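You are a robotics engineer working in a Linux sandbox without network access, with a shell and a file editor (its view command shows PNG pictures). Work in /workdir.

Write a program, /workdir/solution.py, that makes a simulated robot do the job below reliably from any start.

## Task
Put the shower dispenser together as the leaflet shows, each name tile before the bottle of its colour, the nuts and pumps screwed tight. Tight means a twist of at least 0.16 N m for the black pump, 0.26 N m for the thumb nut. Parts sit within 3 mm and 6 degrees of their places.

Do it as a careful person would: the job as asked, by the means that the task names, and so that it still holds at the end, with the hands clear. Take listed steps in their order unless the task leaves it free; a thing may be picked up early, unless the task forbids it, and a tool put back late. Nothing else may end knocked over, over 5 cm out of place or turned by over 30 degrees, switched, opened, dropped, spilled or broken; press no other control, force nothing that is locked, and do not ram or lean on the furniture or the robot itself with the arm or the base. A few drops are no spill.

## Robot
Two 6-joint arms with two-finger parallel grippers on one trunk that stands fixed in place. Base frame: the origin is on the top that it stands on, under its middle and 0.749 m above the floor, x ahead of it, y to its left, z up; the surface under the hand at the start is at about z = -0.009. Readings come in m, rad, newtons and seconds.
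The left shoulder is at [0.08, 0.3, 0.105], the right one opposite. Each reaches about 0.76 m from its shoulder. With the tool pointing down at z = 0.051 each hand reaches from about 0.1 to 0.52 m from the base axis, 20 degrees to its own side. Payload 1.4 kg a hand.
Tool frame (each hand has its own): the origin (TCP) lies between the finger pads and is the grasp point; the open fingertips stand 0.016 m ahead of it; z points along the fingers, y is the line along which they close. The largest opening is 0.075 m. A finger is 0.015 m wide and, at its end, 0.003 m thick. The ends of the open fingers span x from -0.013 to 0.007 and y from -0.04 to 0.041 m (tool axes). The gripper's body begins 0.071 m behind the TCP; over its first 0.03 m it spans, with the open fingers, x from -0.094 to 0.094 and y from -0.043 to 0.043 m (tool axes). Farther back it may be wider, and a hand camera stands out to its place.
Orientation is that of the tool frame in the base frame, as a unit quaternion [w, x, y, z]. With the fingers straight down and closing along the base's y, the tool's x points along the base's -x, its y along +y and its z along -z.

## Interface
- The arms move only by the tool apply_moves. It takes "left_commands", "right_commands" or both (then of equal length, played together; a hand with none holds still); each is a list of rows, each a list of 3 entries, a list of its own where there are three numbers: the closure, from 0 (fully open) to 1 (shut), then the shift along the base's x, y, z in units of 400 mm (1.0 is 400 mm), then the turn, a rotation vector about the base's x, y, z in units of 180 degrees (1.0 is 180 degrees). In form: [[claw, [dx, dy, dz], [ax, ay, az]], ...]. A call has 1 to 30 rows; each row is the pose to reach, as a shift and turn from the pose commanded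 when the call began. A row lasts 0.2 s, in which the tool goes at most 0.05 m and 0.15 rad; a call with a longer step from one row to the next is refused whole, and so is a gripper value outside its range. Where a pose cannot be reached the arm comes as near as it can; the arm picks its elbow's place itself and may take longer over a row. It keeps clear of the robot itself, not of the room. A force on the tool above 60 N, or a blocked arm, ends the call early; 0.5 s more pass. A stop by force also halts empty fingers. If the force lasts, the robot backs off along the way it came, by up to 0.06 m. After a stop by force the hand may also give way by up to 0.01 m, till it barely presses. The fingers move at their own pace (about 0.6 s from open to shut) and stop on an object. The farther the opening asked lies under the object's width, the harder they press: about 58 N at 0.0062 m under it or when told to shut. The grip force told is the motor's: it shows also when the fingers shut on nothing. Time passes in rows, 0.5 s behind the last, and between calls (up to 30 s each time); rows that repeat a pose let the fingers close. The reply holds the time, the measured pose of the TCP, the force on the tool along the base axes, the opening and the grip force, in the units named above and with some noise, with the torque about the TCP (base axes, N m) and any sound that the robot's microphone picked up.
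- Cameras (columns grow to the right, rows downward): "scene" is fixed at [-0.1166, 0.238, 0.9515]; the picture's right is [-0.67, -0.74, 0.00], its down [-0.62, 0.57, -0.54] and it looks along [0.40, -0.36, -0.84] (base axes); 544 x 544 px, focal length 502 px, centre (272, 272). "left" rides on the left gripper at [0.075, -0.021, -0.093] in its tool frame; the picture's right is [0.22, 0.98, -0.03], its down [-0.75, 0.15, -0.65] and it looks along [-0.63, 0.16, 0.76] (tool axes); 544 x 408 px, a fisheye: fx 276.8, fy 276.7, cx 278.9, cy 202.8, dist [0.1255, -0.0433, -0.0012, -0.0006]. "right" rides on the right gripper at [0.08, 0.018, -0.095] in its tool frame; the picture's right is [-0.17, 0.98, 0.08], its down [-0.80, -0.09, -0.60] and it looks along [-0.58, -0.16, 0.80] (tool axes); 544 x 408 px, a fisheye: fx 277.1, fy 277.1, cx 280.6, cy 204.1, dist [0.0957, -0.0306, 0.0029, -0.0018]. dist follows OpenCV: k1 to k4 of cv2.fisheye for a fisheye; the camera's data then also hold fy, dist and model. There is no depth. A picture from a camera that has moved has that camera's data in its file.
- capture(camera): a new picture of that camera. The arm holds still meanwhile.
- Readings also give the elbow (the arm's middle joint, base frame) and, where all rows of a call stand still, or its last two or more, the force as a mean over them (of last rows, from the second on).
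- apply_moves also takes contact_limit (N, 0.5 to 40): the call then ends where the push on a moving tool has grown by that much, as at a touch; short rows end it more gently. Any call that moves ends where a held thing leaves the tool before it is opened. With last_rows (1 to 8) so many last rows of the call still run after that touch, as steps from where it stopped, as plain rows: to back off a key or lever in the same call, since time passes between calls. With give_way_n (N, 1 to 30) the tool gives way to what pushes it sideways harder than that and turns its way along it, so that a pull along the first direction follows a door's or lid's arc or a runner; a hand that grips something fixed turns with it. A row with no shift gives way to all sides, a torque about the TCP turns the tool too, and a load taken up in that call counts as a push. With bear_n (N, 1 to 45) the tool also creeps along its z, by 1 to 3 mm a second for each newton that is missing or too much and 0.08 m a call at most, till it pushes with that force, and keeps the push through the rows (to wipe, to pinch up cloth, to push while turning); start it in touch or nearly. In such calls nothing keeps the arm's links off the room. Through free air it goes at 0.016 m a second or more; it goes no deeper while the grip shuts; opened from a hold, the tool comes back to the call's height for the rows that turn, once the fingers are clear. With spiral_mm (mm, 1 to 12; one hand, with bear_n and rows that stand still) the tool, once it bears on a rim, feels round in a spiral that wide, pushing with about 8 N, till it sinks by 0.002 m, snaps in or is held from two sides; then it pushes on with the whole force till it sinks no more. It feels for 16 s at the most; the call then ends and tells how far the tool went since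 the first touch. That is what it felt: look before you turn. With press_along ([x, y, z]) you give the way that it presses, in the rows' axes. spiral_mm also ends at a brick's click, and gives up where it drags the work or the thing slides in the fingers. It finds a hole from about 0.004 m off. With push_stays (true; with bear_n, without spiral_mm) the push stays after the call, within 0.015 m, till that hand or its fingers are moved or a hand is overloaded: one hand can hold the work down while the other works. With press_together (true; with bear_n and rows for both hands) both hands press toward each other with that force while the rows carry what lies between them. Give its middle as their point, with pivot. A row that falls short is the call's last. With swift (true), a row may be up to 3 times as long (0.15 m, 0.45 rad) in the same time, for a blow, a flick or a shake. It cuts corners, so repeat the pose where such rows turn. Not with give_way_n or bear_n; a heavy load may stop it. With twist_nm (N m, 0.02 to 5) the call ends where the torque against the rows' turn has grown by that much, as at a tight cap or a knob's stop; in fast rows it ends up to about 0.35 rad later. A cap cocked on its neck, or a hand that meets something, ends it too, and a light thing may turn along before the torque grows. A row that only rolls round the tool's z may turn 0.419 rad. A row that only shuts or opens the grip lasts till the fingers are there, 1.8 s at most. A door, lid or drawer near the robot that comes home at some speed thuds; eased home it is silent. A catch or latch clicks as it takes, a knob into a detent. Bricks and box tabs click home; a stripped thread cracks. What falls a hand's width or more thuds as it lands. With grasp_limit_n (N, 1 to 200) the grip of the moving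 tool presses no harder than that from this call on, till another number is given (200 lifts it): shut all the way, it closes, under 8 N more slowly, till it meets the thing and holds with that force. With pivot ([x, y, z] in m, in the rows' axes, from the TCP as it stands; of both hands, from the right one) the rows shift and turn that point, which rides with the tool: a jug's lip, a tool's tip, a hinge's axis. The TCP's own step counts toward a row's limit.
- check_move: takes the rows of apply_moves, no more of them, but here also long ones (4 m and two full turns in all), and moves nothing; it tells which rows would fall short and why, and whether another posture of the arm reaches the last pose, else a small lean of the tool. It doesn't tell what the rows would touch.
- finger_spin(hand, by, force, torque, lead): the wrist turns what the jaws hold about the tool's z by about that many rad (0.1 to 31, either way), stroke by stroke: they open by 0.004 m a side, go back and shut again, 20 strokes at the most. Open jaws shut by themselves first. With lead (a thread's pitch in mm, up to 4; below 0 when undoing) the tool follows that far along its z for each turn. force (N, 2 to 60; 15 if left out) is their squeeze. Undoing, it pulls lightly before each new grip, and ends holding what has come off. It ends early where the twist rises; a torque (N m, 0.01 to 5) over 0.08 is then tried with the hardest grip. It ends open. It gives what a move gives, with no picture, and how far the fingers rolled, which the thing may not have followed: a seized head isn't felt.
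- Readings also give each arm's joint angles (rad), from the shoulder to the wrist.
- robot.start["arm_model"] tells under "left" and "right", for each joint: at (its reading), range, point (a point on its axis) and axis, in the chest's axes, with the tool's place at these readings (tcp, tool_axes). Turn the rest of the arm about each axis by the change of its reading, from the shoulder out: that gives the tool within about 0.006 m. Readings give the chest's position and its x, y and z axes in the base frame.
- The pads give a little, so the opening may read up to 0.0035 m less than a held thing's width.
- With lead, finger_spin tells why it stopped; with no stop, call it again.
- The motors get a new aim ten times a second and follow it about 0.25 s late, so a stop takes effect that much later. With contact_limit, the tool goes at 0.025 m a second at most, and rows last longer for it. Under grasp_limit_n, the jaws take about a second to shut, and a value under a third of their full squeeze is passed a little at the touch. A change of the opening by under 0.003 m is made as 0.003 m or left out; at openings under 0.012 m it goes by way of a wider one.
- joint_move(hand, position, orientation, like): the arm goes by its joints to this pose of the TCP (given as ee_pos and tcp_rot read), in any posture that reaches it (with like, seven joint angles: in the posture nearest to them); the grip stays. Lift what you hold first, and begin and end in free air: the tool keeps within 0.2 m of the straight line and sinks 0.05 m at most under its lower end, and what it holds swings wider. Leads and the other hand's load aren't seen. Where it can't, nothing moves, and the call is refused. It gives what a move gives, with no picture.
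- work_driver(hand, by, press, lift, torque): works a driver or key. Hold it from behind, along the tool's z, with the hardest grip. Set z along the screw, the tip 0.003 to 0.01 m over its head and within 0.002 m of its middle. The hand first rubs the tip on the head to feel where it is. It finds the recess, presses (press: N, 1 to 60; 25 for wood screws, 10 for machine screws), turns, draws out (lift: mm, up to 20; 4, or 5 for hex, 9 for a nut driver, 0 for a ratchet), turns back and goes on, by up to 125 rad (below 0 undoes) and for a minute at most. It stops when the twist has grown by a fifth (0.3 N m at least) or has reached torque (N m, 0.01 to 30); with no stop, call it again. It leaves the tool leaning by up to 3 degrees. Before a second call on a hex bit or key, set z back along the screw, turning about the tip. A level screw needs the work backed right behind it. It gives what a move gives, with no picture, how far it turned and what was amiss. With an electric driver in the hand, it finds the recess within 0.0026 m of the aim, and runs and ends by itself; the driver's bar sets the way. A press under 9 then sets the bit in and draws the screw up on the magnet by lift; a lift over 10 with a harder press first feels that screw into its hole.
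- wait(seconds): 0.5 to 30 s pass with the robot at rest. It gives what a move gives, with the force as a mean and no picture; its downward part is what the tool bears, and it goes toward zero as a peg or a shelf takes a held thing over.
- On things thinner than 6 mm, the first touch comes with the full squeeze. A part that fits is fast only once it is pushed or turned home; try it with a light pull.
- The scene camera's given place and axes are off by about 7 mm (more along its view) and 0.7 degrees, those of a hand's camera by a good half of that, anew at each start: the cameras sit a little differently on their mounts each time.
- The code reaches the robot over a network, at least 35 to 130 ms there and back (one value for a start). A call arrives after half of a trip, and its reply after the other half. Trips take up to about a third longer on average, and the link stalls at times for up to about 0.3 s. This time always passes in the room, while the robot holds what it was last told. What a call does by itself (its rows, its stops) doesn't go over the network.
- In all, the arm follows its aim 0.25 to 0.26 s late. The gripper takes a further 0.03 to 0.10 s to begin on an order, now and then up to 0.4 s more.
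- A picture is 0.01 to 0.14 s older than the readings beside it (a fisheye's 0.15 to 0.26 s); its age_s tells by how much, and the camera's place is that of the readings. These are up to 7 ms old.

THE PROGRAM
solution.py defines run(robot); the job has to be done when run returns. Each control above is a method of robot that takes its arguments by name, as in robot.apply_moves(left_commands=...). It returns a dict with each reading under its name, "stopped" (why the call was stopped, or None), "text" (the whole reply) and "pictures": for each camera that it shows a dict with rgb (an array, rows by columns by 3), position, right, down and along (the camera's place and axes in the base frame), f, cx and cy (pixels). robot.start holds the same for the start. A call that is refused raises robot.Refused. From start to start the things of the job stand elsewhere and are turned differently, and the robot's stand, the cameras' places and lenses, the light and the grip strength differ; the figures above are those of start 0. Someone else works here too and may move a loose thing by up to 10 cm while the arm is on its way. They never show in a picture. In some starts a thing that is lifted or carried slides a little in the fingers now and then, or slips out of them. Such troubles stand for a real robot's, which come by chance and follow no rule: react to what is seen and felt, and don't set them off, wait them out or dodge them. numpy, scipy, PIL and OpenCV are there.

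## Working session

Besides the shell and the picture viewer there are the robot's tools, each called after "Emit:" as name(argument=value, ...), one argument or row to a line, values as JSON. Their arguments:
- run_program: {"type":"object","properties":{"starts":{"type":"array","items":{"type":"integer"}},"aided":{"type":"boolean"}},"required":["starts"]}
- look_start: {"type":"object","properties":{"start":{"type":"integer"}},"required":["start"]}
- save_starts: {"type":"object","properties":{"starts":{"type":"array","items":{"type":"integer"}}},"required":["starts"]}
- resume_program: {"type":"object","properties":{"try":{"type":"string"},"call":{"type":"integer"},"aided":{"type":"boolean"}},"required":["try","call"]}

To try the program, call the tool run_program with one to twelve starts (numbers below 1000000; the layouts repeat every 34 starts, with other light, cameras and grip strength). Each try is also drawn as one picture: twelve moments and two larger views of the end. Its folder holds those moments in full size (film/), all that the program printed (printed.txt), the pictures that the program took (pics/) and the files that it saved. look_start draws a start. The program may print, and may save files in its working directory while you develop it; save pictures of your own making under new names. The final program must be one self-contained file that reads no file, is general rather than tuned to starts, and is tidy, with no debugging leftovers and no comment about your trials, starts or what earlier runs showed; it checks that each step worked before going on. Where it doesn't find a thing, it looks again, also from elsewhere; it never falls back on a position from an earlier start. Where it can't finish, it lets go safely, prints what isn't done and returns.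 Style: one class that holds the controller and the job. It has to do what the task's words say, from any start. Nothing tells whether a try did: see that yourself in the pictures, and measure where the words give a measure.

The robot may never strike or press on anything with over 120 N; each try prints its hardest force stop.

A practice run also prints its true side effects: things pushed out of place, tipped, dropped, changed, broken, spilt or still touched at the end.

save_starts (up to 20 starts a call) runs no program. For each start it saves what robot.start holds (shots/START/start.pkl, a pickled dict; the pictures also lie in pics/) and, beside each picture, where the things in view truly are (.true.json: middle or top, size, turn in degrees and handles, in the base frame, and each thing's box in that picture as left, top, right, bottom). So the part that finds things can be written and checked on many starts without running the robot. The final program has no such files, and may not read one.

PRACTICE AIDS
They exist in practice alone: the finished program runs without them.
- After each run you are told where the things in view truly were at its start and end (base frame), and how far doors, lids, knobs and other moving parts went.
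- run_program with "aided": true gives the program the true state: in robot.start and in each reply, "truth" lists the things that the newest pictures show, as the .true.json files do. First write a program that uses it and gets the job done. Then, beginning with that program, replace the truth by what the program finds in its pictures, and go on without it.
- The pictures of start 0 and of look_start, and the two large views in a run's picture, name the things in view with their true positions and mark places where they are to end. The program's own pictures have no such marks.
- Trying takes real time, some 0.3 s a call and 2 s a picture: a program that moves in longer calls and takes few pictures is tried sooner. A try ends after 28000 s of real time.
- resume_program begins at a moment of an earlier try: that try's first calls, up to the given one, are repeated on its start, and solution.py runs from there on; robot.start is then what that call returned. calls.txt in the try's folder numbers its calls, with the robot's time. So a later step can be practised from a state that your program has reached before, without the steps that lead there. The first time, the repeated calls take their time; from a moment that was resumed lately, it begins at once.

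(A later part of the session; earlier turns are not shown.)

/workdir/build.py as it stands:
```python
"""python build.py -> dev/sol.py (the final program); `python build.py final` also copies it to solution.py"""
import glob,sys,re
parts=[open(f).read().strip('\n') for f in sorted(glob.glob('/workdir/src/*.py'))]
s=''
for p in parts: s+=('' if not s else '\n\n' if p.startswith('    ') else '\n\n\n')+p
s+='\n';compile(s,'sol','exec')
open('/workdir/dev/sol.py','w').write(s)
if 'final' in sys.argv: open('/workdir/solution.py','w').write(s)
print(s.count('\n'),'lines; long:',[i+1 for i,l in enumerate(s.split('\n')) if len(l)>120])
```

```bash
cd /workdir && cat src/60_seeing.py
```

```text
    # ------------------------------------------------------------ seeing

    def look(self, arm):
        """A picture from the hand's camera, with the camera's true pose."""
        view = make_view(self.robot.capture(camera=arm.name)["pictures"][arm.name])
        view.arm, view.opening, view.reading, view.pose = arm, arm.opening, arm.reading, arm.tool @ arm.camera
        view.terms = error_terms(arm.reading, arm.heading)
        view.free, view.blockers = free_mask(view), [hand_of(self.other(arm))]
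        return view

    def viewpoint(self, arm, point, distance, dislike, blockers):
        """Cost and joint angles of a good place to see the point from; dislike rates the directions from it."""
        around, tilt, far, roll, up, aside = self.random.uniform(
            (-np.pi, 0.1, 0.85, -np.pi, -0.45, -0.4), (np.pi, 1.3, 1.6, np.pi, -0.15, 0.4), (2500, 6)).T
        cameras = (shift(*point) @ turn("z", around) @ turn("y", tilt + np.pi) @ shift(z=-far * distance)
                   @ turn("z", roll) @ turn("x", up) @ turn("y", aside))
        q = joint_angles(arm.base, cameras @ invert(arm.camera))
        cost = far + dislike(unit(cameras[:, :3, 3] - point)) + 0.1 * length(q - arm.q)
        for thing in blockers:
            cost += 2 * hidden_by(thing.shape, thing.pose, point, cameras[:, :3, 3], 0.003)
        fit = np.flatnonzero((self.room(arm, q) > 0) & (np.abs(q[:, 0]) < 1.7))
        fit = fit[self.clearances(arm, q[fit], self.things).min(1) > 0.03]
        return min(((cost[n], arm, q[n]) for n in fit), key=lambda option: option[0], default=(np.inf, arm, PARKED))

    def look_at(self, point, distance, count, excepted=None, arms=None, side=0 * Z):
        """Pictures of the point from different directions, which lean to this side."""
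        views = []

        def dislike(ways):
            return (np.arccos(ways[:, 2]) - 0.5) ** 2 - 3 * np.minimum(ways @ side, 0.3) + sum(
                np.maximum(0.7 - length(ways - unit(view.pose[:3, 3] - point)), 0) for view in views)

        for _ in range(count):
            options = [self.viewpoint(arm, point, distance, dislike, self.besides(excepted))
                       for arm in arms or self.arms]
            _, arm, q = min(options, key=lambda option: option[0] + 0.4 * self.parked(option[1]))
            with contextlib.suppress(RuntimeError):
                self.travel(arm, q)
                views.append(self.look(arm))
        return views

    def survey(self, views):
        """Add pictures of the table from high up, from all postures that the walls allow and that are new."""
        for arm in self.arms:
            for q in (np.r_[swing, posture] for posture, swings in SURVEY for swing in swings):
                options = q + arm.trim[:6] - np.outer(np.arange(0, 0.6, 0.1), [arm.side, 0, 0, 0, 0, 0])
                for q in options[self.clearances(arm, options, self.things).min(1) > 0.025][:1]:
                    if all(view.arm is not arm or length(view.reading - q) > 0.3 for view in views):
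                        self.travel(arm, q)
                        if arm.opening > 0.016:
                            self.open_to(arm, 0.013)
                        views.append(self.look(arm))

    def refit(self, views, thing, reaches=(0.006, 0.004, 0.003)):
        """Correct the pose of a thing that lies loose, and say what share of its outline is there.

        A single view changes the pose only a little, unless it shows clearly that the thing has moved.
        """
        blockers = self.besides(thing)
        views = best_views(views, thing, blockers)
        if len(views) > 1:
            up = {"pump": 0.003, "bar": 0.003, "tile": 0, "tile holder": 0}.get(thing.kind, 0.001)
            spread = flat(reaches[0], 0.15, up, 0.12 if thing.kind == "pump" else 0.005)
            if thing.kind == "bar":
                spread = np.c_[spread, np.r_[0 * Z, 0.06 * thing.pose[:3, 1]]]
            fit = fit_outline(views, thing.shape, thing.pose, spread, reaches, blockers)
            if thing.kind in ("pump", "bottle") and fit.share > 0.25:
                thing.pose = fit.pose
                fit = fit_outline(views, thing.shape, best_roll(views, thing, blockers), spread, reaches, blockers)
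        else:
            near, far = (fit_outline(views, thing.shape, thing.pose, spread, reaches, blockers)
                         for spread in (flat(0.002, 0.003), flat(reaches[0], 0.15)))
            fit = far if far.share > near.share + 0.2 else near
        thing.pose = fit.pose
        if thing.kind == "pump" and len(views) > 1:
            return min(fit.share, fit.marked_share)
        return max(fit.share, (fit.share + fit.marked_share) / 2 * (thing.kind == "bottle"))

    def measure_stand(self, views, stand, reaches):
        """Correct the stand's pose and size, and say what share of its outline is there."""
        blockers = self.besides(stand)
        fit = fit_outline(best_views(views, stand, blockers, 12), stand.shape, stand.pose, flat(0.005, 0.05),
                          reaches, blockers, 0.05)
        stand.pose, stand.shape = fit.pose, make_shape([(stand.shape.solids, stand.shape.edges)], fit.factor)
        return fit.share

    def all_of(self, *kinds):
        return [thing for thing in self.things if thing.kind in kinds]

    def missing(self, kind):
        return STOCK[kind][0] - len(self.all_of(kind))

    def adopt(self, views, kind, poses):
        """Add things of this kind near those of the poses that the views bear out."""
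        guesses = [make_thing(kind, pose, self.scale) for pose in poses]
        shares = [self.refit(views, guess) for guess in guesses]
        for share, guess in sorted(zip(shares, guesses), key=lambda pair: -pair[0]):
            core = np.r_[corners_of(guess)[0].mean(0), 0][None, None]
            taken = any(clearance(core, thing)[0] < 0.013 * (thing.kind == kind) - 0.005 for thing in self.things)
            if share > STOCK[kind][1] and self.missing(kind) and not taken:
                guess.redness = redness_of(best_views(views, guess, self.things), guess, self.things)
                if kind not in COLOURED or all(abs(twin.redness - guess.redness) > 0.15 for twin in self.all_of(kind)):
                    self.things.append(guess)

    def search(self, views, kind, ways=1, raised=False):
        """Look through the views for what is missing of this kind, lying in its usual way or in more ways.

        It is sought on the table or, raised, on top of other things and in its seats.
        """
        holders = self.all_of("tile holder") * (kind == "tile")
        poses = [holder.pose @ self.scaled(x, 0, 0.0057) for holder in holders for x in PLACES]
        if self.missing(kind):
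            shape, count = make_thing(kind, None, self.scale).shape, 2 if raised else 8
            finders = [(likely_poses, count * self.missing(kind))] + [(poses_by_darkness, count)] * (kind == "pump")
            floors = {0: bare_area(self.table, self.things)}
            if raised:
                floors = raised_areas(self.all_of("stand", "pump holder", "tile holder", "bar", "bottle"))
                poses += [self.stand.pose @ self.scaled(*place) for place in SEATS[kind]]
            for rest in rests_of(kind, self.scale)[:ways * (ways > 1 or not holders)]:
                for (height, area), (finder, count) in itertools.product(floors.items(), finders):
                    poses += finder(views, shape, shift(z=height) @ rest, (0, 2 * np.pi), area, self.things, count)
            self.adopt(views, kind, poses)

    def scaled(self, x, y, z):
        return shift(x * self.scale, y * self.scale, z * self.scale)

    def find_stand(self, views):
        """Find the stand, and round it the table and the room that the arms may use."""
        self.things = robot_fixtures(self.arms)
        area = bare_area(None, self.things)
        guesses = [make_thing("stand", pose, scale) for scale in (0.95, 1.05) for pose in likely_poses(
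            views, make_thing("stand", None, scale).shape, shift(), FACING, area, self.things, 2)]
        shares = [self.measure_stand(views, guess, (0.012, 0.006, 0.004, 0.003)) for guess in guesses]
        if max(shares) < STOCK["stand"][1]:
            raise RuntimeError("the stand is not to be seen")
        self.stand, self.table = guesses[np.argmax(shares)], make_thing("table", None)
        area = np.hypot(MAP_X[:, None] - self.stand.pose[0, 3], MAP_Y - self.stand.pose[1, 3]) < 0.1
        self.table.pose = likely_poses(views, self.table.shape, shift(), FACING, area, self.things, 1)[0]
        self.things += [self.stand, make_thing("walls", self.table.pose)]

    def recalibrate(self, views):
        calibrate(self.arms, views, (8, 3))
        self.read(self.reply)
        self.measure_stand(views, self.stand, (0.008, 0.004, 0.002, 0.002))
        self.scale = self.stand.shape.radius / make_thing("stand", None).shape.radius

    def take_stock(self):
        """Calibrate the arms, read the leaflet and find all things."""
        sides = [box((0, side * 1.59, 0), (2, 2, 2), 9) for side in (1, -1)]
        self.things, views = robot_fixtures(self.arms) + [make_thing("walls", shift(), pieces=sides)], []
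        for arm in self.arms:
            path = np.array([arm.q, arm.q, arm.q, PARKED])
            path[1:3, 1:4] = (0, 1.3, 1.45), PARKED[1:4]
            self.follow(arm, subdivide(path, 0.04))
        self.survey(views)
        calibrate(self.arms, views, (32, 10))
        self.read(self.reply)
        self.find_stand(views)
        self.survey(views)
        self.recalibrate(views)
        fit = fit_leaflet(views, self.table, self.things)
        leaflet = make_thing("leaflet", fit.pose, fit.factor)
        self.order = colour_order(best_views(views, leaflet, self.things), leaflet, self.things)
        self.things.append(leaflet)
        for kind in STOCK:
            self.search(views, kind, 1 + (kind == "pump holder"))
        self.things += [make_thing("bar rest", shift(*bar.pose[:2, 3]) @ turn("z", yaw_of(bar.pose)), self.scale)
                        for bar in self.all_of("bar")]
        for arm in self.arms[::-1]:
            for swing, reach in ((0.3, 0.3), (-0.2, 0.42), (-0.8, 0.42), (-0.9, 0.25)):
                spot = arm.base @ turn("z", swing * arm.side) @ shift(reach, 0, -0.1)
                views += self.look_at(spot[:3, 3], 0.2, 2, arms=[arm])
        self.recalibrate(views)
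        for thing in self.besides(self.stand):
            if thing.kind in STOCK:
                thing.shape = make_thing(thing.kind, None, self.scale).shape
                self.refit(views, thing, (0.008, 0.004, 0.003))
        for kind in STOCK:
            self.search(views, kind, 2)

    def loose(self, kind):
        return [thing for thing in self.all_of(kind) if thing.seat is None]

    def fitted(self, *kinds):
        return [thing for thing in self.all_of(*kinds) if thing.seat is not None]

    def inspect(self, kind, views):
        """Look closely at the loose parts of this kind whose poses are in doubt, and forget those that aren't there."""
        for part in self.loose(kind):
            if not part.inspected:
                close = self.look_at(centre_of(part), 0.14 + part.shape.radius, 3, part)
                self.refit(close, part, (0.008, 0.005))
                together = self.refit(close, part, (0.005, 0.003, 0.002))
                singly = [fit_outline([view], part.shape, part.pose, flat(0.002, 0, 0.002), (0.003, 0.002),
                                      self.besides(part)).share for view in close]
                part.inspected = max(together + 0.03, sum(singly) / 3 - 0.1) > STOCK[kind][1]
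                if kind == "tile" and part.pose[2, 2] < 0.5:
                    part.pose = name_up(close, part, self.besides(part))
                if kind == "nut" and part.pose[2, 2] > 0.5:
                    part.pose = boss_down(close, part, self.besides(part))
                if not part.inspected:
                    self.things, views[:] = self.besides(part), close

    def locate(self, kind):
        """Make sure where the parts of this kind are; seek missing ones nearby, then from above, then from low down."""
        views = []
        self.inspect(kind, views)
        for stage in (0, 1, 2, 3, 2, 3)[not views:]:
            if not self.missing(kind) or (stage and self.loose(kind) and kind in THREADS):
                return
            if stage:
                self.survey(views)
            spots = [centre_of(thing) for thing in self.all_of("pump holder") + [self.stand]] * (stage == 2)
            spots += list(self.random.uniform((0.05, -0.65, 0), (0.6, 0.65, 0), (8 * (stage > 2), 3)))
            for spot in spots:
                views += self.look_at(spot * [1, 1, 0] + 0.02 * Z, 0.27, 5 if stage == 2 else 2)
            for raised in (False, True):
                self.search(views, kind, 2, raised)
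            self.inspect(kind, views)
        if self.missing(kind):
            raise RuntimeError("a %s is nowhere to be seen" % kind)

    def fit_stand(self, views, pose, reaches):
        """The fit of the stand, together with the bottles and the bar in it, near this pose."""
        parts = self.fitted("bottle", "bar")
        shape = make_shape([moved(self.stand.shape, 0 * Z)] + [moved(part.shape, part.seat[:3, 3]) for part in parts])
        level = shift(*pose[:2, 3]) @ turn("z", yaw_of(pose))
        return fit_outline(views, shape, level, flat(reaches[0] / 3, 2 * reaches[0], 0.001, 0.002), reaches,
                           self.besides(self.stand, *parts))

    def see_stand(self, views, alone=True):
        """The stand's pose as the views show it; in the end by its outline alone, since the parts in it have play."""
        near, far = (self.fit_stand(views, self.stand.pose, first + (0.006, 0.003, 0.002, 0.001))
                     for first in ((), (0.018, 0.012, 0.008)))
        fit = far if far.share > near.share + 0.15 else near
        if fit.count > 80 and fit.share < 0.2:
            raise RuntimeError("the stand is not where it was")
        return fit_outline(views, self.stand.shape, fit.pose, alone * flat(0.0007, 0.003, 0), (0.002, 0.001),
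                           self.besides(self.stand)).pose

    def align(self, views, alone=True):
        """Correct each camera's pose so that its picture shows the stand where that is taken to be."""
        for view in views:
            view.pose = self.stand.pose @ invert(self.see_stand([view], alone)) @ view.pose

    def see_seated(self, views, part, up):
        """The pose of a part in the stand, within the play that it has there."""
        return fit_outline(views, part.shape, part.pose, flat(0.001, 0, up), (0.002, 0.001), self.besides(part)).pose

    def set_stand(self, pose):
        self.stand.pose = pose
        for part in self.fitted(*SEATS):
            part.pose = pose @ part.seat

    def relocate_stand(self):
        """Find the stand again, in case that it has been moved."""
        views, reaches = self.look_at(centre_of(self.stand), 0.3, 4, self.stand), (0.02, 0.012, 0.006, 0.003)
        fit = self.fit_stand(views, self.stand.pose, reaches)
        if fit.share < 0.45:
            self.survey(views)
            others = self.besides(self.stand, *self.fitted(*SEATS))
            poses = likely_poses(views, self.stand.shape, shift(), FACING, bare_area(self.table, others), others, 6)
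            fit = max(fit, *(self.fit_stand(views, pose, reaches) for pose in poses), key=lambda fit: fit.share)
        self.set_stand(fit.pose)
```

```bash
cd /workdir && cat src/65_planning.py src/80_job.py
```

```text
    # ------------------------------------------------------------ planning

    def access(self, arm, part, tools, widths, rise):
        """What it costs to take or leave the part with the tool in these poses; infinite where it can't be done.

        The last of the margins to joint limits and to other things may be used up, at a high cost.
        Poses like those in which something has gone wrong with this part cost more.
        """
        back, things, cost = GRIPS[part.kind].back, self.besides(part), np.full(tools.shape[:-2], np.inf)
        for width in np.unique(widths):
            chosen = (widths == width) & (np.abs(tools[..., 2, 1]) < 0.7) & (tools[..., 2, 2] < 0)
            chosen[chosen] = self.room(arm, joint_angles(arm.base, tools[chosen])) > 0.01
            poses = tools[chosen]
            stages = [poses @ shift(z=-back * n / 2) for n in range(3)]
            stages += [shift(z=height) @ poses for height in {0, 0.2 * rise, 0.45 * rise, rise}]
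            q = joint_angles(arm.base, np.array(stages))
            value = squeeze(self.room(arm, q).min(0), 0.01, -0.02, 10) + 8 * poses[:, 2, 1] ** 2
            for n, angles in enumerate(q):
                left = np.isfinite(value)
                free = self.clearances(arm, angles[left], things, width + SPARE * (n < 3))
                value[left] += 5 / len(q) * (squeeze(free[:, :-1].min(1), 0.0006, -0.015, 40)
                                             + squeeze(free[:, -1], 0.0004, -0.002, 10))
            cost[chosen] = value
        for failed_arm, tool in part.failures:
            unlike = length(length((tools - tool) * [1.6, 1.6, 1.6, 6]))
            cost += 3 * len(part.failures) * (failed_arm is arm) * np.exp(-unlike ** 2)
        return cost

    def plan_stroke(self, part, eagerness):
        """A grip from which a seated part can be turned far, and how far; a steep tool pushes the stand least.

        The fingertips keep well over the bar while a nut runs down, or their rubbing would pass for its twist.
        """
        grips, widths, liking = grips_of(part, self.scale)
        sink = (part.seat[2, 3] - (POST_Z + BAR_Z) * self.scale + 0.003) * (part.kind == "nut")
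        costs = np.array([self.access(arm, part, shift(z=-sink) @ part.pose @ grips, widths, sink)
                          for arm in self.arms])
        costs += self.whim(part, costs.shape)
        onward = np.array([np.roll(costs, n, -1) for n in range(costs.shape[-1] // 2 + 1)])
        angles = np.linspace(0, np.pi, len(onward))[1:]
        costs = np.maximum.accumulate(onward)[1:] + eagerness / angles[:, None, None, None]
        costs += liking + 5 * (1 + grips[..., 2, 2])
        steps, arm, way, around = np.unravel_index(costs.argmin(), costs.shape)
        return Record(cost=costs.min(), part=part, arm=self.arms[arm], grip=grips[way, around], width=widths[way, 0],
                      angle=angles[steps])

    def behind_stand(self, points, margin=0.0):
        """Which of the points lie where the bottles in the stand keep the hands away."""
        local = apply(invert(self.stand.pose), points)[..., :2]
        return (np.abs(local - (0, 0.08)) < np.add((0.17, 0.07), margin)).all(-1)

    def free_spots(self, part, lying):
        """Poses on the bare table in which the part, found in the pose lying, may be put down for a while.

        A nut that is upside down can't be turned quite onto its side; it is left to tip the rest of the way.
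        """
        x, y, yaw = self.random.uniform((0.1, -0.5, 0), (0.5, 0.5, 2 * np.pi), (600, 3)).T
        rests = [shift()] * (part.kind != "pump")
        if lying[2, 2] < 0.5 or not rests:
            side = min(rests_of(part.kind, self.scale), key=lambda rest: rest[2, 2])
            side = nudge(side, np.array([0, 0, 0.004, 0, 16 * DEG, 0]) * (lying[2, 2] < -0.5))
            roll = np.arctan2(side[2, 1], side[2, 0]) - np.arctan2(lying[2, 1], lying[2, 0])
            rests += list(side @ turn("z", [roll] + [1.8, -1.8] * (part.kind in THREADS)))
            rests += [shift(z=part.shape.high[2]) @ turn("x", np.pi)] * int(lying[2, 2] < -0.5)
        poses = shift(x, y * np.abs(2 * y)) @ turn("z", yaw) @ self.random.choice(rests, len(x))
        points = part.shape.edges[::7, :3]
        balls = carry(poses, np.c_[points, np.full(len(points), 0.02)])
        inside = np.abs(apply(invert(self.table.pose), poses[:, :3, 3])[:, :2]) < np.array(TABLE_SIZE) / 2 - 0.1
        free = np.all([clearance(balls, thing) > 0 for thing in self.besides(part)], 0)
        return poses[free & inside.all(1) & ~self.behind_stand(poses[:, :3, 3], 0.05)][:80]

    def plan(self, part, seat, aside=False):
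        """The best next move for a part: to its seat, or (always, if it is to go aside) to a spot on the way there."""
        grips, widths, liking = grips_of(part, self.scale)
        tilts = np.array(GRIPS[part.kind].tilts)
        seated = np.concatenate(seat @ turn("x", tilts[:, None, None] * DEG) @ grips, 1)
        slide = BAR_SLIDE * (part.kind == "bar")
        ends = (part.pose @ grips, LIFT), (shift(z=slide) @ self.stand.pose @ seated, rise_of(part, self.scale) - slide)
        take, fit = (np.array([self.access(arm, part, tools, widths[:, :1], rise) for arm in self.arms])
                     for tools, rise in ends)
        eyes = (seated @ self.arms[0].camera)[..., :3, 3].reshape(-1, 3)
        for thing in self.fitted("bottle", "bar"):
            fit += 1.5 * hidden_by(thing.shape, thing.seat, seat[:3, 3], eyes, 0).reshape(fit.shape[1:])
        fit += tilts.repeat(grips.shape[1])
        take, places = take + liking + self.whim(part, take.shape), [None]
        leave = np.broadcast_to(fit.min(-1, keepdims=True), take.shape)[None]
        visit, costs = leave[:0], take + leave + 99 * aside
        for good_enough in (6, 12, 20, 40):
            if costs.min() < good_enough or costs.min() < take.min() + fit.min() + good_enough - 4:
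                break
            useful = np.any([cost < cost.min() + good_enough / 2 for cost in (take, leave[0] + liking)], (0, 1))
            useful |= good_enough > 20
            for spots in np.array_split(self.free_spots(part, part.pose), 4):
                places.extend(spots)
                more = np.full((len(spots), *take.shape), np.inf)
                for n, arm in enumerate(self.arms):
                    more[:, n, useful] = self.access(arm, part, spots[:, None] @ grips[useful], widths[useful], LIFT)
                visit = np.r_[visit, more]
            for _ in range(2):
                onward = (visit + liking + leave.min(0)).min((1, 2, 3), keepdims=True)
                leave = np.r_[leave[:1], visit + onward + 2]
            costs = np.r_[costs[:1], take + leave[1:]]
        place, arm, way, around = np.unravel_index(costs.argmin(), costs.shape)
        return Record(cost=costs.min(), part=part, arm=self.arms[arm], grip=grips[way, around], width=widths[way, 0],
                      spot=places[place], seat=seated[way, fit[arm, way].argmin()] @ invert(grips[way, around]))

    def whim(self, part, shape):
        """Random costs for each arm and way, so that what has failed is tried differently."""
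        return min(len(part.failures), 6) * self.random.random(shape[:2] + (1,))
    # ------------------------------------------------------------ the steps

    def choices(self, kind):
        """The loose parts of this kind, each with the seat that it would go to next."""
        seats = [self.scaled(*place) for place in SEATS[kind]]
        if kind in COLOURED:
            by_colour = sorted(self.all_of(kind), key=lambda part: part.redness)
            return [(part, seats[place]) for part, place in zip(by_colour, self.order) if part.seat is None]
        empty = [seat for seat in seats if all(abs(part.seat[0, 3] - seat[0, 3]) > 0.01 for part in self.fitted(kind))]
        return [(part, seat) for part in self.loose(kind) for seat in empty[:1 if len(empty) > 2 else 2]]

    def left_to_do(self, kind):
        return len(SEATS[kind]) - sum(part.tight and part.inspected for part in self.fitted(kind))

    def pumps_in_the_way(self, move):
        """The pumps that have to go aside before this move: from behind the stand, or from a nut."""
        kind, near = move.part.kind, np.r_[centre_of(move.part), 0.03][None, None]
        return [pump for pump in self.loose("pump") if len(pump.failures) < 4
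                and (kind == "bottle" and self.behind_stand(centre_of(pump))
                     or kind == "nut" and move.cost > 12 and clearance(near, pump) < 0)]

    def advance(self, kind):
        """Do the next thing for the parts of this kind."""
        for part in self.fitted(kind):
            if not part.inspected:
                return self.confirm(part)
            if not part.tight:
                return self.screw(part)
        self.locate(kind)
        for part, seat in self.choices(kind):
            miss = invert(self.stand.pose @ seat) @ part.pose
            if length(miss[:3, 3]) < 0.004 and miss[2, 2] > 0.99:
                part.seat, part.inspected = seat @ turn("z", yaw_of(miss)), False
                if self.sits(part):
                    return self.confirm(part)
                part.seat = None
        move = min((self.plan(part, seat) for part, seat in self.choices(kind)), key=lambda move: move.cost)
        if self.pumps_in_the_way(move):
            self.locate("pump")
            for pump in self.pumps_in_the_way(move)[:1]:
                move = self.plan(pump, self.scaled(*SEATS["pump"][0]), True)
        self.take(move)
        self.glide(move.arm, shift(z=LIFT) @ move.arm.tool)
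        for place in SEATS[move.part.kind]:
            self.withdraw(move.arm, self.scaled(*place))
        if move.spot is None:
            return self.fit(move.arm, move.seat)
        return self.put_down(move.arm, move.spot)

    def free_hands(self):
        """Put down what a hand still carries, on the table or in its seat; forget the place of what it has lost."""
        move = self.move
        if not (move and move.arm.part):
            return
        arm, part = move.arm, move.part
        lifted = part.seat is None and length(gap(move.origin, part.pose)[:3]) > 0.008
        if lifted and not self.holds(arm):
            self.things = self.besides(part)
        elif lifted and self.withdraw(arm, move.seat):
            spots = np.r_[[move.origin], self.free_spots(part, move.origin)]
            costs = self.access(arm, part, spots @ arm.grasp, arm.width, LIFT) + self.random.random(len(spots))
            self.put_down(arm, spots[np.argmin(np.r_[99, costs[1:]])])
        elif lifted:
            self.lower(arm, move.seat, 0)
        if arm.part:
            self.let_go(arm)

    def complete(self, kind):
        """Fit all parts of this kind, taking up the work anew after each mishap."""
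        mishaps, upset = 0, False
        for _ in range(40):
            if not self.left_to_do(kind):
                return
            try:
                if upset:
                    self.free_hands()
                    self.relocate_stand()
                upset, self.move = False, None
                self.advance(kind)
            except (RuntimeError, self.robot.Refused) as mishap:
                print("Mishap:", mishap)
                mishaps, upset = mishaps + (1 if self.move else 4), True
                if self.move:
                    self.move.part.failures.append((self.move.arm, self.move.arm.tool))
                if mishaps > 11:
                    break
        raise RuntimeError("giving up on the %ss" % kind)

    def run(self):
        """Do the job, leave the hands clear and say what isn't done."""
        steps = [self.take_stock] + [functools.partial(self.complete, kind) for kind in SEATS]
        for stage in (steps, [self.free_hands], *([functools.partial(self.park, arm)] for arm in self.arms)):
            try:
                for step in stage:
                    step()
            except (RuntimeError, self.robot.Refused) as reason:
                print("Stopped:", reason)
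        undone = ["%d x %s" % (self.left_to_do(kind), kind) for kind in SEATS if self.left_to_do(kind)]
        print("Not done: " + ", ".join(undone) if undone else "The dispenser is assembled.")


def run(robot):
    DispenserAssembly(robot).run()
```

```bash
cd /workdir && grep -c "except (RuntimeError, self.robot.Refused)" src/80_job.py; sed -i 's/except (RuntimeError, self.robot.Refused)/except (RuntimeError, ValueError, self.robot.Refused)/' src/80_job.py && python build.py final && rm -f STOP && rm -rf data/src_045 && cp -r src data/src_045 && tail -30 solution.py && df -h /workdir | tail -1 && free -m | head -2
```

```text
2
2040 lines; long: []
            try:
                if upset:
                    self.free_hands()
                    self.relocate_stand()
                upset, self.move = False, None
                self.advance(kind)
            except (RuntimeError, ValueError, self.robot.Refused) as mishap:
                print("Mishap:", mishap)
                mishaps, upset = mishaps + (1 if self.move else 4), True
                if self.move:
                    self.move.part.failures.append((self.move.arm, self.move.arm.tool))
                if mishaps > 11:
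                    break
        raise RuntimeError("giving up on the %ss" % kind)

    def run(self):
        """Do the job, leave the hands clear and say what isn't done."""
        steps = [self.take_stock] + [functools.partial(self.complete, kind) for kind in SEATS]
        for stage in (steps, [self.free_hands], *([functools.partial(self.park, arm)] for arm in self.arms)):
            try:
                for step in stage:
                    step()
            except (RuntimeError, ValueError, self.robot.Refused) as reason:
                print("Stopped:", reason)
        undone = ["%d x %s" % (self.left_to_do(kind), kind) for kind in SEATS if self.left_to_do(kind)]
        print("Not done: " + ", ".join(undone) if undone else "The dispenser is assembled.")


def run(robot):
    DispenserAssembly(robot).run()
/dev/vda        252G   11G   71G  14% /
               total        used        free      shared  buff/cache   available
Mem:            3983         360        3656          13         182        3623
```

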